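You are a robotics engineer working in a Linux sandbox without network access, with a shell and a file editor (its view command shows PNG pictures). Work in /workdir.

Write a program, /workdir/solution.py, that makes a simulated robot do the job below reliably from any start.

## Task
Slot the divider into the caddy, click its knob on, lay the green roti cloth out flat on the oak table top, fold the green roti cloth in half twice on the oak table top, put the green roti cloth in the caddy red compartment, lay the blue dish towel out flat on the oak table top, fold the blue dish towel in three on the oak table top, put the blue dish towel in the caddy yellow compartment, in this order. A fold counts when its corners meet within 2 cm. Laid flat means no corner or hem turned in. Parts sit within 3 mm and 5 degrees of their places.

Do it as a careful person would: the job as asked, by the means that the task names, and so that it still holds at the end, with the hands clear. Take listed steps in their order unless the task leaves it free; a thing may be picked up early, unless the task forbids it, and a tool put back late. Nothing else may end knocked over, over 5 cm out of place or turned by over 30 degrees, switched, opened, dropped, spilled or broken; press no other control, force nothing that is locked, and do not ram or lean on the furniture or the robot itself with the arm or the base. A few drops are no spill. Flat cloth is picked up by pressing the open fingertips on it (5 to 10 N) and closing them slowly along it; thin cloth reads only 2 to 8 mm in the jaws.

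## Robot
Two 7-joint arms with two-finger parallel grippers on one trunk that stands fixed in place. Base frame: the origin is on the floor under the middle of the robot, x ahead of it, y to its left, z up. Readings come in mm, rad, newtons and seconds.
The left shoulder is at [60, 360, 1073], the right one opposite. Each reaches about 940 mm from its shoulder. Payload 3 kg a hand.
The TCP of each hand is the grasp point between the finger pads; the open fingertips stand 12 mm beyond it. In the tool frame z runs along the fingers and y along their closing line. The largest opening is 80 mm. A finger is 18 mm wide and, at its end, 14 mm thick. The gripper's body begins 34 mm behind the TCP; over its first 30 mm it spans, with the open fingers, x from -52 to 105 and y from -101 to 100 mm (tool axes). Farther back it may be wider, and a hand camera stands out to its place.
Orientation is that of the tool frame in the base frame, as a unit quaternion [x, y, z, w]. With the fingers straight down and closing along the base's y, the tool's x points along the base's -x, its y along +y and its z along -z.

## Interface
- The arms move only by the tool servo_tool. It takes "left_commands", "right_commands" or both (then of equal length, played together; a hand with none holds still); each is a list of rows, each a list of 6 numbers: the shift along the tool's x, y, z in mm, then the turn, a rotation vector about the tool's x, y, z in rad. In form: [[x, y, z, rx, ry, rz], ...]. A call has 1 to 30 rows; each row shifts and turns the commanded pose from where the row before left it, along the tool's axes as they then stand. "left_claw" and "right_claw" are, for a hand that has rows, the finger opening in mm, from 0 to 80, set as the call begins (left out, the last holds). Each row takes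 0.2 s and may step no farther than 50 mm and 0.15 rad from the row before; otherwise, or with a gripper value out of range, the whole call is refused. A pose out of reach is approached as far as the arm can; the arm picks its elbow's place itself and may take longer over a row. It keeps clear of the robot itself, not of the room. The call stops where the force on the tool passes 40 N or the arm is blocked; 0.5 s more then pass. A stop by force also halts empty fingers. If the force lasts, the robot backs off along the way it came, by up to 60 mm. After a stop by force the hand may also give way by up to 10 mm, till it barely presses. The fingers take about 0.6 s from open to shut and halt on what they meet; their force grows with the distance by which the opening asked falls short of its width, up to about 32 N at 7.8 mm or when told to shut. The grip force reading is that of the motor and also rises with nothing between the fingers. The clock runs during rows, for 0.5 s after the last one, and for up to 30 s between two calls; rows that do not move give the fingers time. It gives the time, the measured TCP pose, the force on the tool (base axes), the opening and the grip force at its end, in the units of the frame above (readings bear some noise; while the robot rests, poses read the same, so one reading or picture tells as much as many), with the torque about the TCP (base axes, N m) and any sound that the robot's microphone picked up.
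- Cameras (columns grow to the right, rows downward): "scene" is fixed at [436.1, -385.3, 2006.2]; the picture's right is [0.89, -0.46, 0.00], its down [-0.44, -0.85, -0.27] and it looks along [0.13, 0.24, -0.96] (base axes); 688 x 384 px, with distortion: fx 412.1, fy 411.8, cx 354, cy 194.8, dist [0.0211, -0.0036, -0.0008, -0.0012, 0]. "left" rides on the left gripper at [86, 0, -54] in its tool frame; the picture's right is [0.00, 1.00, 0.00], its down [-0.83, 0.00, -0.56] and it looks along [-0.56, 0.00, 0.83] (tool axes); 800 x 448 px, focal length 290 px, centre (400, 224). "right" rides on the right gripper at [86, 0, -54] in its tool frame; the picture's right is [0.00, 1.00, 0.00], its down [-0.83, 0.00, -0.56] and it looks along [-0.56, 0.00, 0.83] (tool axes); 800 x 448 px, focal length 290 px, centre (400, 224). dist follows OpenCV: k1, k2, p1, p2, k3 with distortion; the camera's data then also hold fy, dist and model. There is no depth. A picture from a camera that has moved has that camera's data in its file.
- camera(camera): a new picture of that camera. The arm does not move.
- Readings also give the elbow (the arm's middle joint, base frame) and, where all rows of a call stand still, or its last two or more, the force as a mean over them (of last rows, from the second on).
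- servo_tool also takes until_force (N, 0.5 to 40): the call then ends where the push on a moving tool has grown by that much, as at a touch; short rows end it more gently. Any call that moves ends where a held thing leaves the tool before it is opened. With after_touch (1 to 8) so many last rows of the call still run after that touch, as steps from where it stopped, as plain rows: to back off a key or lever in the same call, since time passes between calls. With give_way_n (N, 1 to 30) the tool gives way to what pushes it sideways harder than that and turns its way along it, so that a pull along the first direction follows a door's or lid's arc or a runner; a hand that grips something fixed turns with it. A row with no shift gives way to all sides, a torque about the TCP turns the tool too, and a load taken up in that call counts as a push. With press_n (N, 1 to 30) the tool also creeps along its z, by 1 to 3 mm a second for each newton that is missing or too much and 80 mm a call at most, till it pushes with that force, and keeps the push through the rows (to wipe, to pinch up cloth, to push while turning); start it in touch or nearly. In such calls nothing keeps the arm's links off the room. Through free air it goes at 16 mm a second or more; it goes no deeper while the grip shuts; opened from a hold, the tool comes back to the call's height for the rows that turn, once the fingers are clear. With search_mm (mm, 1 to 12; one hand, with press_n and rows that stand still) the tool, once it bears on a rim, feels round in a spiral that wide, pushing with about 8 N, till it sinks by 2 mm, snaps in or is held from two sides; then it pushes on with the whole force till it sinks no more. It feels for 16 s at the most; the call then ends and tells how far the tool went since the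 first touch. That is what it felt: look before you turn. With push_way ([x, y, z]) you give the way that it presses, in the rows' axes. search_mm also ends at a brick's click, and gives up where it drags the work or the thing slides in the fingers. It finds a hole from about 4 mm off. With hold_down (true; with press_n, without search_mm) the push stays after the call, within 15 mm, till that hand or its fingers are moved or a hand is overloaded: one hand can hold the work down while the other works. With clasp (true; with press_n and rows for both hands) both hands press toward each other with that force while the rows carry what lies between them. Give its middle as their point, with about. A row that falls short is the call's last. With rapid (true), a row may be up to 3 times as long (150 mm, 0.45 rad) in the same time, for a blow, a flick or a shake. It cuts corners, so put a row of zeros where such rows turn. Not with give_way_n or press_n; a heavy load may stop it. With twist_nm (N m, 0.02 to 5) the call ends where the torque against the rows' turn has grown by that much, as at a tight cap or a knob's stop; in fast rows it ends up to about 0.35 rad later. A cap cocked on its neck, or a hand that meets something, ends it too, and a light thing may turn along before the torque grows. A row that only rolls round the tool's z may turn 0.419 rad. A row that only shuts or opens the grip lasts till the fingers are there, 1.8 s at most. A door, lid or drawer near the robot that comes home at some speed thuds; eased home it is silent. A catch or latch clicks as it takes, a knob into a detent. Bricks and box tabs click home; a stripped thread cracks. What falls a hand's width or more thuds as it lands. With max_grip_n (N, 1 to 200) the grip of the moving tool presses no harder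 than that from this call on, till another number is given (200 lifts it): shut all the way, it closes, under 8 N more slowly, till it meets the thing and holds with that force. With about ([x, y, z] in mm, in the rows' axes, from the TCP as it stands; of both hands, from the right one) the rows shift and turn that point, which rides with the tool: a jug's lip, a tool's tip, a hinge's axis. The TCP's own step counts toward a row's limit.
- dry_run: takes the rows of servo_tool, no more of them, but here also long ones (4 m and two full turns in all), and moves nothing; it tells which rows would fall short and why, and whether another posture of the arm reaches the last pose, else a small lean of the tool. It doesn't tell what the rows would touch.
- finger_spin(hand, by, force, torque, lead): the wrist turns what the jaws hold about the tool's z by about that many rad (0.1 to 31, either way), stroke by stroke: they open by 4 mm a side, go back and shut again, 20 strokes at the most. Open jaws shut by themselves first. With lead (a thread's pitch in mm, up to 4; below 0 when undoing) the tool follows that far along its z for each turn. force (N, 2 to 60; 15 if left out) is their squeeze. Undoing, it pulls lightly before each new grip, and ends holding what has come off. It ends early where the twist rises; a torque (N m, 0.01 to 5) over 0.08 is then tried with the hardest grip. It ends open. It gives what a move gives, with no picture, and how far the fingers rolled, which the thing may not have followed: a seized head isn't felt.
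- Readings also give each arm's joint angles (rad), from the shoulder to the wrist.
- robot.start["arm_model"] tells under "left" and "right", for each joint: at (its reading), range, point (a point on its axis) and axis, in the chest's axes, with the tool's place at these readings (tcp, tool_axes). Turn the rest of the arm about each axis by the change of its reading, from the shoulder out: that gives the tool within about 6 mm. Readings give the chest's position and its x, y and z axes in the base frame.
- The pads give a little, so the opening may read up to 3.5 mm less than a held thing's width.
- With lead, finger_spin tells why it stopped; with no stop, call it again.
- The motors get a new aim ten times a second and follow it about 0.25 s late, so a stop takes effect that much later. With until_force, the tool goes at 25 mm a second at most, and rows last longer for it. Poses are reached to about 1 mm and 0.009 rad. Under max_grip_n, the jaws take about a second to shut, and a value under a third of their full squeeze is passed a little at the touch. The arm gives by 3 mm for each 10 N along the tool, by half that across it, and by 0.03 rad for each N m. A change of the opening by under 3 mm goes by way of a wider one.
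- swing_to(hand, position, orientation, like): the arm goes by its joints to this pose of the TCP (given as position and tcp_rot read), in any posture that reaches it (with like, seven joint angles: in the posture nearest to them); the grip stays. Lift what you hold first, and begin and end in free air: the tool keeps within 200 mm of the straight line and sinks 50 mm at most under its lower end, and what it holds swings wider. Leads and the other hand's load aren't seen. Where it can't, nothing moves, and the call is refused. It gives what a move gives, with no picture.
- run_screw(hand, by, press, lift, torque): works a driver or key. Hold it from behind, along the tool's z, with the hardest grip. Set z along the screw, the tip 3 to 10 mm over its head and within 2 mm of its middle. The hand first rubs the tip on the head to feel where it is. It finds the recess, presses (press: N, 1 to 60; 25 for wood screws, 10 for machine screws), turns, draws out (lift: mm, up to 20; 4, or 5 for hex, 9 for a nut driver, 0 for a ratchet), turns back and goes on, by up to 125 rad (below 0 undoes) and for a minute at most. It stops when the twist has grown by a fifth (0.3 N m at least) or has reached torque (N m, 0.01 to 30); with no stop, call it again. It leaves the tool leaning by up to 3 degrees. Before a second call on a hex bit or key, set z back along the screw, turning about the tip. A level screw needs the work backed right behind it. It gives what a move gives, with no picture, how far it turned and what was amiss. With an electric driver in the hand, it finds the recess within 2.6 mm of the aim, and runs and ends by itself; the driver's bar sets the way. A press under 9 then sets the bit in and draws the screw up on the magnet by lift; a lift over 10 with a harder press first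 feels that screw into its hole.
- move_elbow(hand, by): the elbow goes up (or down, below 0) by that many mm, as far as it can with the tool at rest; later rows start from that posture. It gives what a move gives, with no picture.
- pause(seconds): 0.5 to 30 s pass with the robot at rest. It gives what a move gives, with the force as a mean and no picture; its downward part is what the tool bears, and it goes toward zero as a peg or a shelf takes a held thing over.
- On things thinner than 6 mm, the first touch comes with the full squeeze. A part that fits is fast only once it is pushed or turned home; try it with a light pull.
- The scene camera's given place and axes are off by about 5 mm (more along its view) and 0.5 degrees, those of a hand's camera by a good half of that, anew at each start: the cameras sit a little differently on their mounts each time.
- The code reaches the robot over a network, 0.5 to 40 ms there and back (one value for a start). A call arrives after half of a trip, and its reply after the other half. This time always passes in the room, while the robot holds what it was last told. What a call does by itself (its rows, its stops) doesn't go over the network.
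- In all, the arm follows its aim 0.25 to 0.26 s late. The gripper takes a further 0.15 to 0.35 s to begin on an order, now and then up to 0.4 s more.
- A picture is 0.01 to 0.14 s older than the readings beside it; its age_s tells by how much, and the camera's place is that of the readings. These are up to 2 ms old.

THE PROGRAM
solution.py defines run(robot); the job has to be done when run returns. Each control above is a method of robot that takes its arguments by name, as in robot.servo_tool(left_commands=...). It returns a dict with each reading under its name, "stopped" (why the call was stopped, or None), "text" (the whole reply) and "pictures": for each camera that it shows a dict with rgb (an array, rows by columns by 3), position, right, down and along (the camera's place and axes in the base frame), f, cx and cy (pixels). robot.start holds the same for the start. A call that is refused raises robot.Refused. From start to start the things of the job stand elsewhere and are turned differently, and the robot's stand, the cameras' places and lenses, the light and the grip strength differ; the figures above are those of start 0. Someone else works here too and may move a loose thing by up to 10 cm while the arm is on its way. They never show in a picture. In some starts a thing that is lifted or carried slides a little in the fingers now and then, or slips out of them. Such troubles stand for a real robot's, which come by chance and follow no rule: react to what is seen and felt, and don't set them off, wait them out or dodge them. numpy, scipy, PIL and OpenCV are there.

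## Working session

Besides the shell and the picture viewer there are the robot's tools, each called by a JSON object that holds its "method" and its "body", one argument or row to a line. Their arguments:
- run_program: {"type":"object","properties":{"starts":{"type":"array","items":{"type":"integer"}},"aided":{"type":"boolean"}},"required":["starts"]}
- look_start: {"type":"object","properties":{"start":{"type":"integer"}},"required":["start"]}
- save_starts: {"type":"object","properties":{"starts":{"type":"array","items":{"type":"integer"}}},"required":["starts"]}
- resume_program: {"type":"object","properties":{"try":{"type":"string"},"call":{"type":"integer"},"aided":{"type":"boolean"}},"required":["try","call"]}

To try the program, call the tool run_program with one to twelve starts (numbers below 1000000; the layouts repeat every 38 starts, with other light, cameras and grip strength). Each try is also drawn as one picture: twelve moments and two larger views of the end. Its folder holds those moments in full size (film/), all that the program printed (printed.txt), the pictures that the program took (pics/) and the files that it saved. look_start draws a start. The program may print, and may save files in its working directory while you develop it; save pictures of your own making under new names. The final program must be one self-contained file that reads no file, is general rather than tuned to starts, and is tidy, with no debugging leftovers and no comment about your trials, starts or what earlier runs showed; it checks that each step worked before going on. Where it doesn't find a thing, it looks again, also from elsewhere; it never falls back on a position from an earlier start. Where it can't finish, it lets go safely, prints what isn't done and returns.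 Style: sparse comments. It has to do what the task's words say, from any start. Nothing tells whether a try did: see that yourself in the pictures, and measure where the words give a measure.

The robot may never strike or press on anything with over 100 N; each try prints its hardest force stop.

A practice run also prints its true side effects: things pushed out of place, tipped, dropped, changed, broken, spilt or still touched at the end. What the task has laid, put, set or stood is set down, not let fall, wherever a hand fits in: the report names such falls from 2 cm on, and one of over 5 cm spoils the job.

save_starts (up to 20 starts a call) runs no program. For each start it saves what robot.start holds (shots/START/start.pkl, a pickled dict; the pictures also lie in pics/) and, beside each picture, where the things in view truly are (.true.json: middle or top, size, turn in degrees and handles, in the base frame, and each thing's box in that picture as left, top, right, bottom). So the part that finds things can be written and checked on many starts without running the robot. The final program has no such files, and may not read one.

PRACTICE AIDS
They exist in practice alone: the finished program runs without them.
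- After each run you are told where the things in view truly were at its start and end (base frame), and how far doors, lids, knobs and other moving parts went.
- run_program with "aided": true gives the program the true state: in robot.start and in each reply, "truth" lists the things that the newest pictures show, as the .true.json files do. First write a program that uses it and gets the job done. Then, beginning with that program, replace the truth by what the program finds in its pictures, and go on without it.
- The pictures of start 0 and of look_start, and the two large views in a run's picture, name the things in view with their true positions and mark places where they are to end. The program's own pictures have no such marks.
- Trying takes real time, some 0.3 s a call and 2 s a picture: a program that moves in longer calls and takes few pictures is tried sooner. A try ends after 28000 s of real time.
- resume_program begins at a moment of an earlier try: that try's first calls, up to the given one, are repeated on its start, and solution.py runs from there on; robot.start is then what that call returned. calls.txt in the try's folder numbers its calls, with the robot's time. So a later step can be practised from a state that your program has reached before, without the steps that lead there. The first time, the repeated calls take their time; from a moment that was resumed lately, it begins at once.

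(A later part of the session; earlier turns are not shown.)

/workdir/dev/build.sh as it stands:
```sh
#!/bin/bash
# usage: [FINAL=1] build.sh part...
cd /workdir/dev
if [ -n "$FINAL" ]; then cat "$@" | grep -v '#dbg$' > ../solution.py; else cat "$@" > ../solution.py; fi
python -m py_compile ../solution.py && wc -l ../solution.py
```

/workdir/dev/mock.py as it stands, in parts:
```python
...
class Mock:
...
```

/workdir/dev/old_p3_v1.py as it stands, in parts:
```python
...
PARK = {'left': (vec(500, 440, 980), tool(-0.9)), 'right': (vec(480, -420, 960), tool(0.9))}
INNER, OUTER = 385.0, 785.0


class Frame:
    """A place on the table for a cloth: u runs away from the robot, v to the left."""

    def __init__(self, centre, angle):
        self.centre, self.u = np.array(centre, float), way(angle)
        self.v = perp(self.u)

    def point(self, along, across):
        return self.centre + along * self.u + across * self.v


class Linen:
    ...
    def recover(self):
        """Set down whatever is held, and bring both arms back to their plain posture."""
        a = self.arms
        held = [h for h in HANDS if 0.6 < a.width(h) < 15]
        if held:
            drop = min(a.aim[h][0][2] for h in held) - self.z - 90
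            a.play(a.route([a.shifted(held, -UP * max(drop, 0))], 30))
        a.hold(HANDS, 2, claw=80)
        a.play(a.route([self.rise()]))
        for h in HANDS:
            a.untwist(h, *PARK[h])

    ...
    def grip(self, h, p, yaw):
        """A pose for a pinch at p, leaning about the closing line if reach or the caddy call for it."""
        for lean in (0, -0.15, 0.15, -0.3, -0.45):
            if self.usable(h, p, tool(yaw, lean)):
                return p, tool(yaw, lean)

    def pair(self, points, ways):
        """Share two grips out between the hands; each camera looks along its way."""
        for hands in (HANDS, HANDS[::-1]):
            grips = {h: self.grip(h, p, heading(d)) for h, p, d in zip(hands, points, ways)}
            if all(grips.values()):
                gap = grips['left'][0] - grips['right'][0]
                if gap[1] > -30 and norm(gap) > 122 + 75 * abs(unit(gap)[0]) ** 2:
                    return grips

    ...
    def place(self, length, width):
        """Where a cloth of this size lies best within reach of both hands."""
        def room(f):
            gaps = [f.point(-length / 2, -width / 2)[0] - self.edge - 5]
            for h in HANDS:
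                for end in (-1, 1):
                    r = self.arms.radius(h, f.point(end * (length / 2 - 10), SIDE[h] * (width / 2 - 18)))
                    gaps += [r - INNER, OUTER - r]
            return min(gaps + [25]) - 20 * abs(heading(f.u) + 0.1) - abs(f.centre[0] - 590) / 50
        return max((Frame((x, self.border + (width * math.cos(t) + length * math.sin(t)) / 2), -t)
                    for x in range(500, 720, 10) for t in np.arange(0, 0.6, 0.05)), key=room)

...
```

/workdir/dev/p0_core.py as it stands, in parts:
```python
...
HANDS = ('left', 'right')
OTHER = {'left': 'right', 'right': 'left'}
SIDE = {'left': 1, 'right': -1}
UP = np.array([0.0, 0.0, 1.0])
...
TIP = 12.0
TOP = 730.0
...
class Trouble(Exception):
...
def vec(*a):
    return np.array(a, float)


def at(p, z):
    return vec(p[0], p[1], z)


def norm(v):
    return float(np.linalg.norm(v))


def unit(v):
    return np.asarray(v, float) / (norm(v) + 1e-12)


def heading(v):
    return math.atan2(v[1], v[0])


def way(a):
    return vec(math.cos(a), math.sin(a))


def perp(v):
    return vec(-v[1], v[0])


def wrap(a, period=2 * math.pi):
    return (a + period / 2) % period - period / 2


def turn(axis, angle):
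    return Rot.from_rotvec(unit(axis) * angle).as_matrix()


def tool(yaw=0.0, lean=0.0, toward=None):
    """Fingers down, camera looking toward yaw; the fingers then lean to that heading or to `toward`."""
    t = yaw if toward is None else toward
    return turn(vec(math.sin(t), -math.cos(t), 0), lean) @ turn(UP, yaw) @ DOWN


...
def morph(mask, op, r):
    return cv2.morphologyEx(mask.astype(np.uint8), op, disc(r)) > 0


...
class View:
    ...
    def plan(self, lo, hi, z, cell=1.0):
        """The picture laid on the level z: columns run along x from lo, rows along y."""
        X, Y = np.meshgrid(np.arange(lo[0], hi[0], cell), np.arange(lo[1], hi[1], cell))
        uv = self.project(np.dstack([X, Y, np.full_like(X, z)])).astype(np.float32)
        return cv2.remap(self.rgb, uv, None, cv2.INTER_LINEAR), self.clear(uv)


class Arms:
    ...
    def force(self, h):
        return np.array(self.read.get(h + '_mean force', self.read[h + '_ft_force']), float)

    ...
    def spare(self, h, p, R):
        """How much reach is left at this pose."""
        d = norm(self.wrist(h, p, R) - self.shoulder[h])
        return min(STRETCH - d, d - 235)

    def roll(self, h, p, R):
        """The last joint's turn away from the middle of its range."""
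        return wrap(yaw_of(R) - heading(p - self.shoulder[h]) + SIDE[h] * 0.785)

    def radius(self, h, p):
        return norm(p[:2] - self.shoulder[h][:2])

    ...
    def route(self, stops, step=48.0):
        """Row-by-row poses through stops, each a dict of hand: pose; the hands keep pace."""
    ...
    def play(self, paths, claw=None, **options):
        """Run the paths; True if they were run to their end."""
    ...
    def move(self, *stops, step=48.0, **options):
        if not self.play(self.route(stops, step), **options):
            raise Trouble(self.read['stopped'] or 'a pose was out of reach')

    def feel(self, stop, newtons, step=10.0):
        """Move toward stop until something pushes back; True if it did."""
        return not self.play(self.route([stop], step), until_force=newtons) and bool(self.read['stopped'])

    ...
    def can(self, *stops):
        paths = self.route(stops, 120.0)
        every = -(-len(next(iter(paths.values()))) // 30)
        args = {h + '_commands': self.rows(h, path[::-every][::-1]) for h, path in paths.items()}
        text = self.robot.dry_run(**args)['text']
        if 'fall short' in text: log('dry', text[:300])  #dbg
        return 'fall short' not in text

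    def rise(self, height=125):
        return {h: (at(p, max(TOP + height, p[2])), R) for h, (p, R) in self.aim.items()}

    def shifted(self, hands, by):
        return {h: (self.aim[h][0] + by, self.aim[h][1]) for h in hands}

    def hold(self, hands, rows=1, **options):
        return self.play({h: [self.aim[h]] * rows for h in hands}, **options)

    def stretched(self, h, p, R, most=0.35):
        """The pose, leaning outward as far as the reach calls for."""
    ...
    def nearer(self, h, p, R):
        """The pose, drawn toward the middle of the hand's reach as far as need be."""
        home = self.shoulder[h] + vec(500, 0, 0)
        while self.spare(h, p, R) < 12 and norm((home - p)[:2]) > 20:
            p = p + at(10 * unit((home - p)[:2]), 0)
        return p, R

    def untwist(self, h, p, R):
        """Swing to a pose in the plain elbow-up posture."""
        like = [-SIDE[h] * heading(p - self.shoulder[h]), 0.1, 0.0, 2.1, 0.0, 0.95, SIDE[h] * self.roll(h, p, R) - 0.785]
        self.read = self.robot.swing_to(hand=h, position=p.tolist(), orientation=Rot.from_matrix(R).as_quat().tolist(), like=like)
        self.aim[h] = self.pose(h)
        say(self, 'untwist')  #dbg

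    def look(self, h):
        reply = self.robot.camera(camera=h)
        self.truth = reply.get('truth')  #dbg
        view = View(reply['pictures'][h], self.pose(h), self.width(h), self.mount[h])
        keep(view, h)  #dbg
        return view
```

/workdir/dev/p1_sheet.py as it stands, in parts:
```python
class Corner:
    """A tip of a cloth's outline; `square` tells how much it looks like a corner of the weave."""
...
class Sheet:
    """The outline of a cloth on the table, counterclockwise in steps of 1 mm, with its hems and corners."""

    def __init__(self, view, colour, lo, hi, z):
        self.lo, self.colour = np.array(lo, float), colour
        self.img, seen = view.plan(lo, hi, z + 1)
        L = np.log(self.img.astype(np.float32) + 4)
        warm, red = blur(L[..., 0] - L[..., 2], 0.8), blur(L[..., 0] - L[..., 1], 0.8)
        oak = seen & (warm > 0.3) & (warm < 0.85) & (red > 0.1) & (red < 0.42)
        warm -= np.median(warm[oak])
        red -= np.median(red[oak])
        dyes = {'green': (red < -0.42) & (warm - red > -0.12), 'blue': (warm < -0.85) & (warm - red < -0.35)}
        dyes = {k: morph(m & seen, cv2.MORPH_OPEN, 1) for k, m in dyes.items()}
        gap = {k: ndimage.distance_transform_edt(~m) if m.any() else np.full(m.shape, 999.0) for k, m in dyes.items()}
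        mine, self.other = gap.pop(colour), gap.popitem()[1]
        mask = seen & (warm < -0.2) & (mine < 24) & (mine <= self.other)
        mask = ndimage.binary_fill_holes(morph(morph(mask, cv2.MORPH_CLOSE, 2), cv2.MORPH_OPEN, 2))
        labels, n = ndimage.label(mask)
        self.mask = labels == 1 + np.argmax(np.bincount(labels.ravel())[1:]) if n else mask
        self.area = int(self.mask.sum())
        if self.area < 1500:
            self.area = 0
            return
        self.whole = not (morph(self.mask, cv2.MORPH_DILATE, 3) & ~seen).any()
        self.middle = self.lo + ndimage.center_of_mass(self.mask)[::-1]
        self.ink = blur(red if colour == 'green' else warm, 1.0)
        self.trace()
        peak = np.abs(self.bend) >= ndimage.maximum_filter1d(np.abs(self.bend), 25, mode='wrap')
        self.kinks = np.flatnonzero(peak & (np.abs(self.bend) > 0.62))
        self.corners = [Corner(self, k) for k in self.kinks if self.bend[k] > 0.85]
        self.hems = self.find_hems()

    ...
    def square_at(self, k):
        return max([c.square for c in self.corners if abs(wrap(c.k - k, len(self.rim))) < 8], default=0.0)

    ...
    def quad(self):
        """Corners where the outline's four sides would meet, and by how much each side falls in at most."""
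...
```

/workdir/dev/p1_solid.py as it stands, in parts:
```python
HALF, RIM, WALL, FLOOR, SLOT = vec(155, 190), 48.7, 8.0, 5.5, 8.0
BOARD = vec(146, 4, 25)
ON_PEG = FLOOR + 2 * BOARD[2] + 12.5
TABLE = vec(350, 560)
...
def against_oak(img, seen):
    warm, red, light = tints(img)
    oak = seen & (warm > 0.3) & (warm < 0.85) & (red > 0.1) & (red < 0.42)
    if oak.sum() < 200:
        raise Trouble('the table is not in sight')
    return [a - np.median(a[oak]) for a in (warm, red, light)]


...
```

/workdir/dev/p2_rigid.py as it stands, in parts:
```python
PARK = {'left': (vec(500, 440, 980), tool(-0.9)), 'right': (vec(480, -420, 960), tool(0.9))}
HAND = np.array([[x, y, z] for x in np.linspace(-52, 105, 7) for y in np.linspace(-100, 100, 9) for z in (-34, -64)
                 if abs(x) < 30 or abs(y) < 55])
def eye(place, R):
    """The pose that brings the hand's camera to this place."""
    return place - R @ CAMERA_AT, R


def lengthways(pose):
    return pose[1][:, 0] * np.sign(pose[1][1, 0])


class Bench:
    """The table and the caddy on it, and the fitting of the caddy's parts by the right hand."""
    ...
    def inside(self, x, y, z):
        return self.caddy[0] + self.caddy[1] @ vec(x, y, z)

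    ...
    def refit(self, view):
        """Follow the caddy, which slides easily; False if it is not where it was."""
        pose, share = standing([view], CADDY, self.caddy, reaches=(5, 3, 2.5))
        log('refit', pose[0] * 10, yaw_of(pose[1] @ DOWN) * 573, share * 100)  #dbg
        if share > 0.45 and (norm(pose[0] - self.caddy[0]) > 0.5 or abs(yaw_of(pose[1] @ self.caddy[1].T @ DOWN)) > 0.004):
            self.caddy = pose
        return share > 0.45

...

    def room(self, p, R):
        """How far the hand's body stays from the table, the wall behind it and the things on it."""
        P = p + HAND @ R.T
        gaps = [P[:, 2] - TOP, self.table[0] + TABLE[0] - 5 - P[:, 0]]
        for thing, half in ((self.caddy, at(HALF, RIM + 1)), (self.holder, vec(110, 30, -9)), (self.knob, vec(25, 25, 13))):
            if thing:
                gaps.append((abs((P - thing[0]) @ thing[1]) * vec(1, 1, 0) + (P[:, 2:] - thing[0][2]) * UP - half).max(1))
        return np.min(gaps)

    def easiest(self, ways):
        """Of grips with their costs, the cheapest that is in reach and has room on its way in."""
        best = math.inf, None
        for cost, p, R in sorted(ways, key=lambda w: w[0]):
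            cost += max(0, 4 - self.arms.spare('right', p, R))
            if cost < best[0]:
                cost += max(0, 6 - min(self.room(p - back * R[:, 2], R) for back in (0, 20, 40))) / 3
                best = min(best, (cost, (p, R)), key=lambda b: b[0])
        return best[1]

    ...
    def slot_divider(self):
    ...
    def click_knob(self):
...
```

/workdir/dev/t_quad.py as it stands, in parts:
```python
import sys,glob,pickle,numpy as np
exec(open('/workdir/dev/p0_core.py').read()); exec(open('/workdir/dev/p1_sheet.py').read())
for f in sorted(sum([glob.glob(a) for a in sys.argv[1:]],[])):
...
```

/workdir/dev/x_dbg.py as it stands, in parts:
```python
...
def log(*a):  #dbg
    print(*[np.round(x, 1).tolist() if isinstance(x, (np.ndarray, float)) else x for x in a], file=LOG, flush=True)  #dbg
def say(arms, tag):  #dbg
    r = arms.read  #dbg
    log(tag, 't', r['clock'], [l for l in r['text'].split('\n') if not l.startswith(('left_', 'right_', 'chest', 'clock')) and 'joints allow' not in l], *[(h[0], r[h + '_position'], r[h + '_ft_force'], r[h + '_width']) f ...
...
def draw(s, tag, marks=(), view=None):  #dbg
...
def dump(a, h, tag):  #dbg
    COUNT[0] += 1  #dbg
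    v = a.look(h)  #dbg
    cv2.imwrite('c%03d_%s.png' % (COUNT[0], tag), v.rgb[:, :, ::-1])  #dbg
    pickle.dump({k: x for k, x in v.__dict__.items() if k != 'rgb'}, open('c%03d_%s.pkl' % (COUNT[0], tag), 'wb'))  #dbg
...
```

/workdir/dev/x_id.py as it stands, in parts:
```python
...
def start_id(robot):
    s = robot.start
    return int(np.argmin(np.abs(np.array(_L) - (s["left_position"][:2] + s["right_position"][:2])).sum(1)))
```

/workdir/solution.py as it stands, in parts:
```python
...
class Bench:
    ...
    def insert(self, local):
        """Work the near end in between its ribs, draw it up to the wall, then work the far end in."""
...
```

```bash
cd /workdir; cp dev/p3_cloth.py dev/old_p3_v2.py; python - <<'E'
s=open('dev/p1_sheet.py').read()
old=s[s.index("    def __init__(self, view, colour, lo, hi, z):"):s.index("        labels, n = ndimage.label(mask)")]
new='''    def __init__(self, view, colour, lo, hi, z, fence=None):
        self.lo, self.colour = np.array(lo, float), colour
        self.img, seen = view.plan(lo, hi, z)
        warm, red, _ = against_oak(self.img, seen)
        dyes = {'green': (red < -0.42) & (warm - red > -0.12), 'blue': (warm < -0.85) & (warm - red < -0.35)}
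        dyes = {k: morph(m & seen, cv2.MORPH_OPEN, 1) for k, m in dyes.items()}
        gap = {k: ndimage.distance_transform_edt(~m) if m.any() else np.full(m.shape, 999.0) for k, m in dyes.items()}
        mask = seen & (warm < -0.2) & (gap[colour] < 24) & (gap[colour] <= np.minimum(*gap.values()))
        if fence is not None:
            mask &= cv2.fillConvexPoly(np.zeros(mask.shape, np.uint8), np.int32(fence - self.lo), 1) > 0
        mask = ndimage.binary_fill_holes(morph(morph(mask, cv2.MORPH_CLOSE, 2), cv2.MORPH_OPEN, 2))
'''
open('dev/p1_sheet.py','w').write(s.replace(old,new))

s=open('dev/p2_rigid.py').read()
old=s[s.index("    def room(self, p, R):"):s.index("    def easiest")]
new='''    def room(self, P, hollow=False):
        """How far these points stay from the table, the wall behind it and the things on it."""
        boxes = [(self.holder, vec(110, 30, -9)), (self.knob, vec(25, 25, 13))]
        parts = [((0, 0), at(HALF, RIM + 1))]
        if hollow:
            parts = [((side * (HALF[0] - 4), 0), (8, HALF[1], RIM)) for side in (-1, 1)] + [((0, side * (HALF[1] - 4)), (HALF[0], 8, RIM)) for side in (-1, 1)]
            parts += [((0, SLOT), (HALF[0], 8, FLOOR + 2 * BOARD[2])), ((0, SLOT), (18, 18, ON_PEG + 13))]
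        boxes += [((self.inside(*xy, 0), self.caddy[1]), np.array(half)) for xy, half in parts]
        gaps = [P[:, 2] - TOP + 10 * hollow, self.table[0] + TABLE[0] - 5 - P[:, 0]]
        for thing, half in boxes:
            if thing:
                gaps.append((abs((P - thing[0]) @ thing[1]) * vec(1, 1, 0) + (P[:, 2:] - thing[0][2]) * UP - half).max(1))
        return np.min(gaps)

'''
s=s.replace(old,new)
s=s.replace("min(self.room(p - back * R[:, 2], R) for back in (0, 20, 40))","min(self.room(p + (HAND - back * UP) @ R.T) for back in (0, 20, 40))")
s=s.replace("np.linspace(-52, 105, 7) for y in np.linspace(-100, 100, 9)","np.linspace(-52, 105, 13) for y in np.linspace(-100, 100, 15)")
open('dev/p2_rigid.py','w').write(s)
E
cat > dev/p3_cloth.py <<'E'


SIZE = {'green': (290.0, 290.0), 'blue': (253.0, 382.0)}
PACKET = {'green': (145.0, 145.0), 'blue': (127.0, 253.0)}
BAY = {'green': (WALL - HALF[1], SLOT - BOARD[1]), 'blue': (SLOT + BOARD[1], HALF[1] - WALL)}
INNER, OUTER = 385.0, 785.0


def sides_of(q):
    return np.linalg.norm(q - np.roll(q, -1, 0), axis=1)


def crease(q, side, share, inset):
    """Two points on the line that cuts this side of a quadrangle, and the opposite one, at that share."""
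    q = np.roll(q, -side, 0)
    a, b = q[0] + share * (q[1] - q[0]), q[3] + share * (q[2] - q[3])
    inset = min(inset, (norm(b - a) - 116) / 2)
    return [a + inset * unit(b - a), b - inset * unit(b - a)]


def splay_for(angle, span):
    """How far two hands lean apart so that one arm clears the other."""
    return 0.17 * np.clip((abs(math.cos(angle)) - 0.35) / 0.3, 0, 1) * (span < 310)


def over(xy, height):
    return at(xy, TOP + TIP + height)


class Frame:
    """A place on the table for a cloth: u runs away from the robot, v to the left."""

    def __init__(self, centre, angle):
        self.centre, self.u = np.array(centre, float), way(angle)
        self.v = perp(self.u)

    def point(self, along, across):
        return self.centre + along * self.u + across * self.v


class Linen:
    """Finding a cloth and laying it out flat."""

    def __init__(self, bench, colour):
        self.bench, self.arms, self.table, self.colour = bench, bench.arms, bench.table, colour
        self.edge, self.border = self.table[0] - TABLE[0] + 10, self.table[1] - 10
        if bench.holder:
            end = bench.holder[0] + 110 * lengthways(bench.holder)
            self.border = max(self.border, end[1] + 35 if end[0] < 830 else -math.inf)
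        self.last = self.table + vec(-60, 290)
        self.trail = vec(0, 0)

    def recover(self):
        """Set down whatever is held, and bring both arms back to their plain posture."""
        a = self.arms
        held = [h for h in HANDS if 0.6 < a.width(h) < 15]
        if held:
            drop = min(a.aim[h][0][2] for h in held) - TOP - 35
            a.play(a.route([a.shifted(held, -UP * max(drop - 75, 0))], 30))
            a.feel(a.shifted(held, -UP * np.clip(drop, 1, 75)), 5)
        a.hold(HANDS, 2, claw=60)
        a.play(a.route([a.rise()]))
        for h in HANDS:
            a.untwist(h, *PARK[h])

    def look_down(self, h, xy, height):
        a = self.arms
        a.move(a.rise(), {h: a.nearer(h, *eye(at(xy - vec(15, 0), TOP + height), tool(0, -0.35))), OTHER[h]: PARK[OTHER[h]]}, claw=80)
        return a.look(h)

    def survey(self, height=430):
        """The cloth's outline from above, from elsewhere if it is not wholly in sight."""
        xy, seen = self.last, []
        elsewhere = [self.table + p for p in ((-150, 300), (-150, -300), (100, 250), (100, -300))]
        while len(seen) < 3:
            view = self.look_down('left' if xy[1] > self.table[1] - 80 else 'right', xy, height + 40 * len(seen))
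            lo, hi = np.maximum(self.table - TABLE + 10, xy - 420), np.minimum(self.table + TABLE - 10, xy + 420)
            s = Sheet(view, self.colour, lo, hi, TOP + 2)
            if s.area:
                seen.append(s)
                xy = s.middle
                if s.whole:
                    break
            elif elsewhere:
                xy = elsewhere.pop(0)
            else:
                raise Trouble('it is not in sight')
        self.last = s.middle
        return s

    def pinch(self, grips, opening, most=26.0):
        """Press the open fingertips on the cloth and close them; True if each hand has some of it."""
        a = self.arms
        above = lambda height: {h: (over(p, height), R) for h, (p, R) in grips.items()}
        a.move(a.rise(), above(110), above(60), claw=opening)
        if getattr(self, 'peek', 0): [a.look(h) for h in grips]  #dbg
        a.move(above(40), above(24))
        a.feel(above(5), 5)
        for _ in range(3):
            a.hold(grips, 4, press_n=7)
            if all(a.force(h)[2] > 4 for h in grips):
                break
        say(a, 'press')  #dbg
        for _ in range(2):
            if a.hold(grips, 5 + (opening > 60), claw=0, press_n=7):
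                break
        say(a, 'pinch')  #dbg
        log('widths', opening, [a.width(h) for h in grips])  #dbg
        if getattr(self, 'peek', 0): [a.look(h) for h in grips]; print([a.width(h) for h in grips], end=' ')  #dbg
        if all(0.6 < a.width(h) < most for h in grips):
            return True
        print('MISS', end=' ')  #dbg
        a.hold(grips, 4, claw=opening, press_n=3)
        return False

    def usable(self, h, p, R, opening=40):
        a, q = self.arms, over(p, 3)
        fingers = [vec(x, side * (opening / 2 + y), TIP) for x in (-9, 9) for y in (0, 14) for side in (-1, 1)] + [vec(0, y, TIP) for y in (-10, 0, 10)]
        return (a.spare(h, q, R) > 2 and a.radius(h, q) > 340 and abs(a.roll(h, q, R)) < 2.75 and p[0] > self.edge + 8
                and self.bench.room(q + np.vstack([HAND, fingers]) @ R.T + self.on_floor(p) * 6 * UP, hollow=True) > 1)

    def on_floor(self, p):
        caddy = self.bench.caddy
        return (abs((at(p, 0) - caddy[0]) @ caddy[1])[:2] < HALF).all()

    def grip(self, h, p, yaw, splay=0.0):
        """A pose for a pinch at p, leaning about the closing line if reach or the caddy call for it."""
        for lean in (splay, 0, -0.15, 0.15, -0.3, 0.3, -0.45):
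            if self.usable(h, p, tool(yaw, lean)):
                return p, tool(yaw, lean)

    def pair(self, points, ways):
        """Share two grips out between the hands; each camera looks along its way."""
        for hands in (HANDS, HANDS[::-1]):
            gap = (points[0] - points[1]) * SIDE[hands[0]]
            if gap[1] > -40 and norm(gap) > 130 + 60 * unit(gap)[0] ** 2:
                grips = {h: self.grip(h, p, heading(d), splay_for(heading(gap), norm(gap))) for h, p, d in zip(hands, points, ways)}
                if all(grips.values()):
                    return grips

    def options(self, s, inset):
        """Ways to lift the cloth by two points: score, grips, the way into the cloth, its length that way, kind."""
        n, (short, long) = len(s.rim), SIZE[s.colour]
        edge = lambda k: s.rim[k % n] + inset * s.inward[k % n]
        sides = lambda k, m: (long, short) if s.lengthwise[(k + np.arange(m)) % n].mean() > 0.5 else (short, long)
        for k0, m in s.hems:
            i, j = (k0 + 17) % n, (k0 + m - 17) % n
            grips = self.pair([edge(i), edge(j)], [s.along[(i + 5) % n], -s.along[j - 5]])
            if grips:
                body, (full, hang) = perp(unit(s.rim[j] - s.rim[i])), sides(k0, m)
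                share = min(m / full, 1.0)
                score = 230 + 370 * share + 150 * share * (s.square_at(k0) + s.square_at(k0 + m)) - 50 * body @ self.trail
                yield score, grips, body, hang, 'hem'
        for c in s.corners:
            for d in s.corners:
                u, gap = unit(d.point - c.point), norm(d.point - c.point)
                if c.square * d.square > 0.07 and c.ways[1] @ u > 0.8 and d.ways[0] @ u < -0.8:
                    full, hang = sides(c.k, (d.k - c.k) % n)
                    grips = -60 < gap - full < 15 and self.pair([edge(c.k + 17), edge(d.k - 17)], [c.ways[1], d.ways[0]])
                    if grips:
                        yield 330 + 500 * math.sqrt(c.square * d.square) - 50 * perp(u) @ self.trail, grips, perp(u), hang, 'hem'
        for k0, m in s.hems:
            for end, d in ((k0, 1), (k0 + m, -1)):
                k = (end + d * min(m - 14, 110)) % n
                for c in s.corners:
                    p, q = edge(k), c.point + (inset + 8) * c.inward
                    reach = norm(c.point - s.rim[end % n])
                    grips = norm(q - p) > 200 and self.pair([p, q], [s.along[k] * np.sign(s.along[k] @ (q - p)), c.inward])
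                    if grips:
                        body = perp(unit(q - p)) * np.sign(perp(q - p) @ s.inward[k])
                        yield 170 * s.square_at(end) + 100 * c.square + min(m, 124) + 0.5 * reach, grips, body, 0.45 * (short + long), 'skew'

    def place(self, length, width):
        """Where a cloth of this size lies best within reach of both hands."""
        def room(f):
            gaps = [f.point(-length / 2, -width / 2)[0] - self.edge - 5]
            for h in HANDS:
                for end in (-1, 1):
                    r = self.arms.radius(h, f.point(end * (length / 2 - 10), SIDE[h] * (width / 2 - 18)))
                    gaps += [r - INNER, OUTER - r]
            return min(gaps + [25]) - 20 * abs(heading(f.u) + 0.1) - abs(f.centre[0] - 590) / 50
        return max((Frame((x, self.border + (width * math.cos(t) + length * math.sin(t)) / 2), -t)
                    for x in range(500, 720, 10) for t in np.arange(0, 0.6, 0.05)), key=room)

    def duo(self, centre, angle, span, height, tilt=0.0, splay=0.0):
        """Both hands on a line, the left one toward angle, their fingers tilted about it."""
        splay = max(splay, splay_for(angle, span))
        turned = lambda h, t: turn(at(way(angle), 0), t) @ tool(angle + math.pi * (h == 'left'), splay)
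        return {h: self.arms.stretched(h, over(centre + SIDE[h] * span / 2 * way(angle), height), turned(h, t), 0.3)
                for h, t in zip(HANDS, np.broadcast_to(tilt, 2))}

    def sweep(self, span, stops, splay=0.0):
        """Poses for both hands through stops of centre, angle, height and tilt."""
        poses = []
        for now, stop in zip(stops, stops[1:]):
            n = int(abs(stop[1] - now[1]) / 0.13) + 1
            for t in np.arange(1, n + 1) / n:
                centre, angle, height, tilt = (x + (y - x) * t for x, y in zip(now, stop))
                poses.append(self.duo(centre, angle, span, height, tilt, splay))
        return poses

    def abreast(self, f, along, span, height, tilt=0.0):
        return self.duo(f.point(along, 0), heading(f.v), span, height, tilt, 0.15 * (span < 170))

    def within(self, f, along, span, height):
        a = self.arms
        while abs(along) > 5 and any(a.spare(h, p, R) < 5 or a.radius(h, p) < INNER - 25 - height / 5 for h, (p, R) in self.abreast(f, along, span, height).items()):
            along -= 5 * np.sign(along)
        return along

    def spread(self, grips, body, length, misses):
        """Lift by two grips, pull taut, shake and lay down dragging, the same side up; None if out of reach."""
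        a = self.arms
        gap = grips['left'][0] - grips['right'][0]
        span, hang, angle = norm(gap) - 10, length - 30, wrap(heading(gap) - 1.5) + 1.5
        ahead, top = -1 if perp(gap) @ body < 0 else 1, hang + 45
        f = self.place(length, max(span + 50, 257))
        middle = self.within(f, -ahead * 60, span + 150, top)
        centre = grips['right'][0] + gap / 2
        above = lambda height: {h: (over(p, height), R) for h, (p, R) in grips.items()}
        lift = [above(70)] + self.sweep(span, [(centre, angle, 70, 0), (centre, angle, 130, 0), (f.point(middle, 0), heading(f.v), top, 0)], 0.15 * (span < 170))
        if not a.can(above(110), above(0), *lift):
            return None
        if not self.pinch(grips, 40 + 8 * misses):
            return False
        a.move(*lift, step=40)
        a.feel(self.abreast(f, middle, span + 150, top), 2.5)
        was = span  #dbg
        span = norm(a.pose('left')[0] - a.pose('right')[0]) - 5
        log('spread', ahead, was, span)  #dbg
        f = self.place(length, max(span + 40, 257))
        self.last = f.centre
        end = self.within(f, ahead * (length / 2 - 32), span, 0)
        start = self.within(f, end - ahead * (hang + 100), span, top)
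        a.move(self.abreast(f, start, span, top))
        a.move(*[self.abreast(f, start + ahead * d, span, top) for d in (110, 0, 110, 0, 0, 0, 0, 0)], step=140, rapid=True)
        slope = min(abs(end - start), hang + 50) - 15
        a.move(self.abreast(f, start, span, hang + 10), self.abreast(f, start + ahead * slope, span, 38, -0.2 * ahead), self.abreast(f, end, span, 25, -0.5 * ahead), step=36)
        say(a, 'laid')  #dbg
        a.hold(HANDS, 2, claw=56)
        self.trail = -ahead * f.u
        return True

    def holds(self, s, misses):
        """Single grips on the cloth, the best first: its corners, other tips, then any part of it."""
        tips = s.corners + [Corner(s, k) for k in range(0, len(s.rim), 30) if s.bend[k] > 0.2]
        tips.sort(key=lambda c: -c.square - norm(c.point - s.middle) / 150 - (c in s.corners))
        for c in tips[misses // 2:]:
            yield c.point + (22 + 8 * (misses % 2)) * c.inward, heading(-c.inward)
        depth = ndimage.distance_transform_edt(s.mask)[::14, ::14]
        for k in np.argsort(-depth.ravel())[misses:(depth > 8).sum()]:
            for yaw in (1.57, 0):
                yield s.lo + 14 * vec(*np.unravel_index(k, depth.shape))[::-1], yaw

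    def trawl(self, s, start, end, misses=0):
        """Lift by one point and lay down dragging, that point first; the right hand fetches it from afar."""
        a = self.arms
        for h in HANDS[s.middle[1] < self.table[1] - 60:]:
            if h == 'right':
                start, end = vec(start[0], self.border - 20), vec(start[0], self.border + 170)
            ahead = heading(end - start)
            for p, yaw in self.holds(s, misses):
                flip = min((0, math.pi), key=lambda flip: max(abs(a.roll(h, at(q, 0), tool(y + flip))) for q, y in ((p, yaw), (start, ahead), (end, ahead))))
                grip = self.grip(h, p, yaw + flip)
                if grip:
                    break
            else:
                continue
            draw(s, 'one', [p])  #dbg
            print('one' + h[0], end=' ')  #dbg
            a.move(a.rise(), {OTHER[h]: PARK['right'] if h == 'left' else ASIDE})
            if not self.pinch({h: grip}, 42):
                return False
            hang = math.hypot(*SIZE[s.colour]) - 40
            pose = lambda xy, height: {h: a.stretched(h, over(xy, height), tool(ahead + flip), 0.35 if height < 100 else 0.6)}
            lift = [pose((2 * p + s.middle) / 3, 200)] if h == 'left' else [a.rise(), pose(p, hang + 90)]
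            a.move(*lift, pose(start, hang + (40 if h == 'left' else 90)), step=40)
            a.hold([h], 2)
            a.move(pose(start, hang), pose(end + 30 * unit(start - end), 22), pose(end, 10), step=40)
            say(a, 'laid')  #dbg
            a.hold([h], 2, claw=50)
            self.trail, self.last = vec(0, 0), (start + end) / 2
            return True
        raise Trouble('it is out of reach')

    def trawl_across(self, s, misses=0):
        x = max(self.edge + 130, 470)
        return self.trawl(s, vec(x, self.border - 60), vec(x, self.border + (330 if self.colour == 'green' else 390)), misses)

    def set_aside(self):
        """Move the cloth to the table's left end if it lies where another is to be worked on."""
        for misses in range(4):
            s = self.survey()
            if not ((s.rim[:, 1] < self.border + 360) & (s.rim[:, 0] < 800)).any():
                return
            y = self.table[1] + TABLE[1] - 100
            self.trawl(s, vec(max(430, self.edge + 50), y), vec(830, y), misses)

    def is_flat(self, s):
        q, dents = s.quad()
        print('|', s.area // 1000, end=' ')  #dbg
        if s.area > 0.85 * np.prod(SIZE[s.colour]): print(*np.int32(sides_of(q)), 'd%d' % dents.max(), end=' ')  #dbg
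        log('survey', s.colour, s.area, sides_of(q), dents, s.hems, [(int(c.k), round(c.square, 2)) for c in s.corners])  #dbg
        return dents.max() < 9 and (np.sort(sides_of(q)) > np.repeat(SIZE[s.colour], 2) - 9).all()

    def flatten(self, tries=24):
        """Lift and lay the cloth again and again till all four hems and corners show; gives the corners."""
        full, best, stalls, misses, heap = np.prod(SIZE[self.colour]), 0, 0, 0, True
        for _ in range(tries):
            try:
                s = self.survey()
                if self.is_flat(s):
                    draw(s, 'flat')  #dbg
                    return s.quad()[0]
                stalls = 0 if s.area > 1.06 * best else stalls + (not misses)
                best, nearly = max(best, s.area), s.area > 0.82 * full
                across = lambda body: 200 * abs(body[0]) * (nearly and stalls % 3 == 2)
                options = sorted(self.options(s, 14 + 4 * misses), key=lambda o: across(o[2]) - o[0])
                if heap or not nearly and stalls > 1 or stalls > 6 or misses > 2:
                    options = [o for o in options if o[0] > 650 and heap and s.area > 0.55 * full]
                done = None
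                for _, grips, body, length, kind in options[:5]:
                    done = self.spread(grips, body, length, misses)
                    if done is not None:
                        print(kind, end=' ')  #dbg
                        draw(s, kind, [p for p, R in grips.values()])  #dbg
                        break
                else:
                    done, best = self.trawl_across(s, misses), 0
                misses, heap = 0 if done else (misses + 1) % 6, heap and not done
            except Trouble as e:
                print('TROUBLE', e, end=' ')  #dbg
                self.recover()
        raise Trouble('it would not lie flat')
E
cat > dev/p4_fold.py <<'E'


def lay(end, ahead, angle, hang, low=12):
    """Stops that lay a hanging cloth down dragging, the hands coming to rest at end."""
    start = end - ahead * (hang + 35)
    return [(start, angle, hang + 30, 0), (start, angle, hang + 8, 0), (start + ahead * hang, angle, low + 12, 0), (end, angle, low, 0)]


class Folder(Linen):
    """Folding a flat cloth, and putting it into its compartment."""

    def drape(self, ends, stops, opening, most=26.0):
        """Pinch at two points, carry the cloth through stops(centre, angle) and let go."""
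        a = self.arms
        orders = sorted((ends, ends[::-1]), key=lambda e: abs(wrap(heading(e[0] - e[1]) - 1.4)))
        for (left, right), splay in itertools.product(orders, (0, 0.12, 0.22)):
            centre, angle, span = (left + right) / 2, wrap(heading(left - right) - 1.5) + 1.5, norm(left - right)
            path = stops(centre, angle) if -0.45 < angle < 3.4 else None
            if path:
                grips, poses = self.duo(centre, angle, span, 0, 0, splay / 2), self.sweep(span, [(centre, angle, 0, 0)] + path, splay)
                if a.can(self.duo(centre, angle, span, 110, 0, splay / 2), grips, *poses):
                    break
        else:
            print('NOPLAN', end=' ')  #dbg
            return False
        log('drape', centre, angle * 57.3, span, splay)  #dbg
        grips = {h: (p[:2], R) for h, (p, R) in grips.items()}
        self.peek = 1  #dbg
        held = any(self.pinch(grips, opening - less, most) for less in (0, 4, 8))
        self.peek = 0  #dbg
        if not held:
            return False
        a.move(*poses, step=26)
        say(a, 'laid')  #dbg
        a.hold(HANDS, 3, claw=66)
        return True

    def measure(self, height, tag):
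        s = self.survey(height)
        q, dents = s.quad()
        print(tag, *np.int32(sides_of(q)), 'd%d' % dents.max(), end=' ')  #dbg
        draw(s, tag)  #dbg
        return q

    def halve_twice(self, q):
        goal = vec(max(590, self.edge + 170), self.border + 45)
        if not self.drape(crease(q, 0, 0.5, 18), lambda c, ang: [(c, ang, 150, 0)] + lay(goal, vec(0, -1), 0.05, 120), 50):
            return None
        self.last = goal + vec(0, 50)
        q = self.measure(370, 'half')
        ahead = unit(q[1] + q[2] - q[0] - q[3])
        if not self.drape(crease(q, 0, 0.5, 17), lambda c, ang: [(c, ang, 137, 0)] + lay(c + 30 * ahead, ahead, ang, 107), 76, 7):
            return None
        return self.measure(280, 'quarter')

    def in_three(self, q):
        side = 0 if norm(q[1] - q[0]) > norm(q[2] - q[1]) else 1
        hem = (q[side] + q[side - 1]) / 2

        def arc(c, angle):
            ahead, r = unit(hem - c), norm(hem - c) / 2 - 23
            return [(c + ahead * r * (1 - math.cos(t)), angle, (r + 12) * math.sin(t) ** 0.9, 0) for t in np.linspace(0, math.pi, 11)[1:-1]] + [(c + ahead * 2 * r, angle, 14, 0)]
        if not self.drape(crease(q, side, 2 / 3, 18), arc, 50):
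            return None
        self.last = hem + 85 * unit(q.mean(0) - hem)
        return self.measure(360, 'thirds')

    def bay(self, x=0.0, y=0.0):
        return self.bench.inside(x, np.mean(BAY[self.colour]) + y, 0)[:2]

    def stow_solo(self, q, sides, opening=60, inset=20):
        a = self.arms
        lengthwise = self.bench.caddy[1][:2, 0]
        for side, sense in itertools.product(sides, (1, -1)):
            p = (q[side] + q[(side + 1) % 4]) / 2
            inward, length = unit(q.mean(0) - p), 2 * norm(q.mean(0) - p)
            g, ahead, hang = p + inset * inward, sense * lengthwise, length - inset - opening / 2
            yaws = heading(inward) - sense * math.pi / 2, heading(lengthwise) + math.pi / 2
            pose = lambda xy, z, k=1, tilt=0.0: {'right': a.stretched('right', over(xy, z), tool(yaws[k], tilt, heading(ahead)))}
            end = self.bay(sense * min(length / 2 + 15 - inset, 100))
            start = end - ahead * (hang + 15)
            start = start + ahead * max(0, (self.bay(-sense * 112) - start) @ ahead)
            path = [pose(g + inward * hang * 0.3, hang * 0.6, 0), pose(g + inward * hang * 0.6, hang + 130, 0), pose(start, hang + 130)]
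            down = [pose(start, hang + 14), pose(end - 15 * ahead, 42, 1, 0.2), pose(end, 30, 1, 0.4)]
            grip = pose(g, 0, 0)['right']
            a.move(a.rise(), {'left': ASIDE})
            if abs(a.roll('right', *grip)) < 2.7 and a.can(pose(g, 110, 0), pose(g, 0, 0), *path, *down):
                break
        else:
            print('NOPLAN', end=' ')  #dbg
            return False
        log('solo', side, sense, g, start, end)  #dbg
        self.peek = 1  #dbg
        held = any(self.pinch({'right': (g, grip[1])}, opening + more, 7) for more in (0, 5, 10))
        self.peek = 0  #dbg
        if not held:
            return False
        a.move(*path, step=28)
        a.hold(['right'], 3)
        a.look('right')  #dbg
        a.move(*down, step=20)
        say(a, 'laid')  #dbg
        a.look('right')  #dbg
        a.hold(['right'], 3, claw=56)
        self.last = self.bay()
        return True

    def stow_duo(self, q, opening=60, inset=20):
        sides = sides_of(q)
        i = int(sides[0] > sides[1])
        width = (sides[i] + sides[i + 2]) / 2
        hang, turned = width - inset - opening / 2, heading(self.bench.caddy[1][:, 0]) + math.pi
        for share, tilts in itertools.product((inset / width, 1 - inset / width), (vec(0.35, 0.35), vec(0.35, 0.15), vec(0.45, 0))):
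            ends = crease(q, i, share, 20)

            def stops(c, angle):
                out = perp(way(angle))
                if out @ (c - q.mean(0)) > 0:
                    return [(c - out * 30, angle, 55, 0), (c - out * 50, angle, hang + 110, 0), (self.bay(0, 230), turned, hang + 110, tilts), (self.bay(0, 50), turned, hang + 110, tilts),
                            (self.bay(0, 50), turned, hang + 14, tilts), (self.bay(0, -28), turned, 48, tilts), (self.bay(0, -48), turned, 31, tilts)]
            if self.drape(ends, stops, opening, 7):
                log('duo', tilts * 100)  #dbg
                self.last = self.bay()
                return True
        return False

    def stowed(self):
        view = self.look_down('right', self.bay(), 300)
        self.bench.refit(view)
        fence = np.array([self.bench.inside(x * (HALF[0] - WALL - 2), y, 0)[:2] for x, y in zip((-1, 1, 1, -1), np.repeat(BAY[self.colour] + vec(2, -2), 2))])
        s = Sheet(view, self.colour, self.bay() - 300, self.bay() + 300, TOP + FLOOR + 4, fence)
        if s.area:
            q, dents = s.quad()
            print('stowed', *np.int32(sides_of(q)), 'd%d' % dents.max(), end=' ')  #dbg
            draw(s, 'stowed')  #dbg
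            return q
E
cat > dev/x13.py <<'E'


def closeup(F, p, yaw, height, h):
    a = F.arms
    pose = a.stretched(h, over(p + 25 * way(yaw), height), tool(yaw))
    a.move(a.rise(), {OTHER[h]: PARK['right'] if h == 'left' else ASIDE})
    if abs(a.roll(h, *pose)) < 2.7 and a.can({h: (pose[0] + 90 * UP, pose[1])}, {h: pose}):
        a.move({h: (pose[0] + 90 * UP, pose[1])}, {h: pose}, claw=80)
        dump(a, h, 'near')


def run(robot):
    t0 = time.time()
    a = Arms(robot)
    b = Bench(a)
    sid = start_id(robot)
    try:
        b.survey()
        b.slot_divider()
        b.click_knob()
        print('rigid', round(a.read['clock']), end=' ')
    except Trouble as e:
        print('TROUBLE', e)
    G, B = Folder(b, 'green'), Folder(b, 'blue')
    try:
        G.trawl_across(G.survey())
        B.set_aside()
        G.heap = False
        q = G.halve_twice(G.flatten(12, False))
        if q is not None:
            closeup(G, q[3], -0.6, 35, 'left')
            if G.stow_solo(q, [1]):
                q = G.stowed()
                if q is not None:
                    closeup(G, q[3], -0.4, 55, 'right')
    except Trouble as e:
        print('TROUBLE', e)
        G.recover()
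    print(round(a.read['clock']))
    try:
        q = B.in_three(B.flatten(12))
        if q is not None:
            i = int(sides_of(q)[0] > sides_of(q)[1])
            order = sorted((i, i + 2), key=lambda k: norm((q[k] + q[(k + 1) % 4]) / 2 - a.shoulder['right'][:2]))
            print('solo' if sid % 2 else 'duo', end=' ')
            if B.stow_solo(q, order) if sid % 2 else B.stow_duo(q):
                B.stowed()
    except Trouble as e:
        print('TROUBLE', e)
        B.recover()
    a.move(a.rise(200))
    print(round(a.read['clock']), 'real', round(time.time() - t0))
E
python - <<'E'
s=open('/workdir/dev/p3_cloth.py').read()
s=s.replace("def flatten(self, tries=24):","def flatten(self, tries=24, heap=True):").replace("full, best, stalls, misses, heap = np.prod(SIZE[self.colour]), 0, 0, 0, True","full, best, stalls, misses = np.prod(SIZE[self.colour]), 0, 0, 0")
s=s.replace("INNER, OUTER = 385.0, 785.0\n","INNER, OUTER = 385.0, 785.0\nASIDE = vec(500, 540, 980), tool(-0.9)\n")
open('/workdir/dev/p3_cloth.py','w').write(s)
s=open('/workdir/dev/p0_core.py').read()
if 'import itertools' not in s: open('/workdir/dev/p0_core.py','w').write('import itertools\n'+s)
E
dev/build.sh p0_core.py x_dbg.py x_id.py p1_solid.py p1_sheet.py p2_rigid.py p3_cloth.py p4_fold.py x13.py; python -c "import pyflakes" 2>&1
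```

```text
1428 ../solution.py
Traceback (most recent call last):
  File "<string>", line 1, in <module>
    import pyflakes
ModuleNotFoundError: No module named 'pyflakes'
```

```bash
cd /workdir; cat > dev/mock2.py <<'E'
import sys, os, glob, importlib.util, numpy as np, pickle
sys.path.insert(0,'/workdir/dev')
from mock import Mock
os.makedirs('/tmp/mock',exist_ok=True); os.chdir('/tmp/mock')
spec=importlib.util.spec_from_file_location('sol','/workdir/solution.py'); m=importlib.util.module_from_spec(spec); spec.loader.exec_module(m)
class M(Mock):
    def servo_tool(s,**kw):
        r=Mock.servo_tool(s,**kw)
        for h in ('left','right'): r[h+'_ft_force']=[0,0,7]
        return r
for a in sys.argv[1:]:
    sid=int(a.split('start')[1]); colour=a.split(':')[0]; a=a.split(':')[1]
    vs=sorted(glob.glob(f'/workdir/runs/{a}/v*.pkl'))
    r=M(sid,vs); T={t['name']:t for t in r.start['truth']}; tc=np.array(T['oak table top']['top'][:2])
    arms=m.Arms(r); b=m.Bench(arms); b.table=tc; b.caddy=(m.at(tc+(-150,-328),730),np.eye(3)); b.holder=(m.at(tc+(100,-200),760),m.turn(m.UP,1.57))
    F=m.Folder(b,colour); print('==',a)
    try:
        if colour=='green': F.trawl_across(F.survey()); m.Folder(b,'blue').set_aside() if 0 else None
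        q=F.flatten()
        if colour=='green':
            q=F.halve_twice(q); m.closeup(F,q[3],-0.6,35,'left'); F.stow_solo(q,[1]); F.stowed()
        else:
            q=F.in_three(q); F.stow_solo(q,[0,2]); F.stow_duo(q); F.stowed()
        F.recover(); F.set_aside()
    except m.Trouble as e: print('TROUBLE',e)
    print('clock',r.r['clock'])
E
time python dev/mock2.py green:014_start8 green:014_start3 blue:014_start20 blue:014_start15
```

```text
== 014_start8Traceback (most recent call last):
  File "/workdir/dev/mock2.py", line 18, in <module>
    if colour=='green': F.trawl_across(F.survey()); m.Folder(b,'blue').set_aside() if 0 else None
                        ~~~~~~~~~~~~~~^^^^^^^^^^^^
  File "/workdir/solution.py", line 1194, in trawl_across
    return self.trawl(s, vec(x, self.border - 60), vec(x, self.border + (330 if self.colour == 'green' else 390)), misses)
           ~~~~~~~~~~^^^^^^^^^^^^^^^^^^^^^^^^^^^^^^^^^^^^^^^^^^^^^^^^^^^^^^^^^^^^^^^^^^^^^^^^^^^^^^^^^^^^^^^^^^^^^^^^^^^^^
  File "/workdir/solution.py", line 1164, in trawl
    for h in HANDS[s.middle[1] < self.table[1] - 60:]:
             ~~~~~^^^^^^^^^^^^^^^^^^^^^^^^^^^^^^^^^^^
TypeError: slice indices must be integers or None or have an __index__ method

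real	0m1.300s
user	0m1.078s
sys	0m0.214s
```

```bash
cd /workdir; sed -i "s/for h in HANDS\[s.middle\[1\] < self.table\[1\] - 60:\]:/for h in HANDS if s.middle[1] > self.table[1] - 60 else ['right']:/" dev/p3_cloth.py; cat > dev/b.sh <<'E'
#!/bin/bash
/workdir/dev/build.sh p0_core.py x_dbg.py x_id.py p1_solid.py p1_sheet.py p2_rigid.py p3_cloth.py p4_fold.py "$@"
E
chmod +x dev/b.sh; dev/b.sh x13.py; time python dev/mock2.py green:014_start8 green:014_start3 blue:014_start20 blue:014_start15
```

```text
1428 ../solution.py
== 014_start8
onel | 25 onel | 25 skew | 46 hem | 82 286 293 280 286 d4 hem | 82 284 293 278 289 d4 hem | 84 282 290 291 290 d6 [3.3, 3.3] half 289 146 302 145 d4 [3.3, 3.3] quarter 149 143 149 167 d12 [3.3] onel onel onel onel clock 316.7999999999999
== 014_start3
onel | 35 onel | 82 283 278 289 292 d5 hem | 84 287 286 287 296 d5 [3.3, 3.3] half 292 139 298 149 d10 [3.3, 3.3] quarter 154 143 157 177 d6 [3.3] onel onel onel onel clock 245.9000000000003
== 014_start20
| 24 onel | 40 skew | 61 hem | 92 253 381 248 360 d12 hem | 95 254 377 246 383 d4 [3.3, 3.3] thirds 259 137 257 130 d8 [3.3] [3.3, 3.3] onel onel onel onel clock 251.90000000000012
== 014_start15
| 27 onel | 40 hem | 77 hem | 96 256 391 260 358 d16 hem | 99 255 383 257 388 d5 [3.3, 3.3] thirds 266 132 258 134 d5 [3.3] [3.3, 3.3] onel onel onel onel clock 256.7000000000001
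real	0m41.144s
user	0m38.947s
sys	0m2.037s
```

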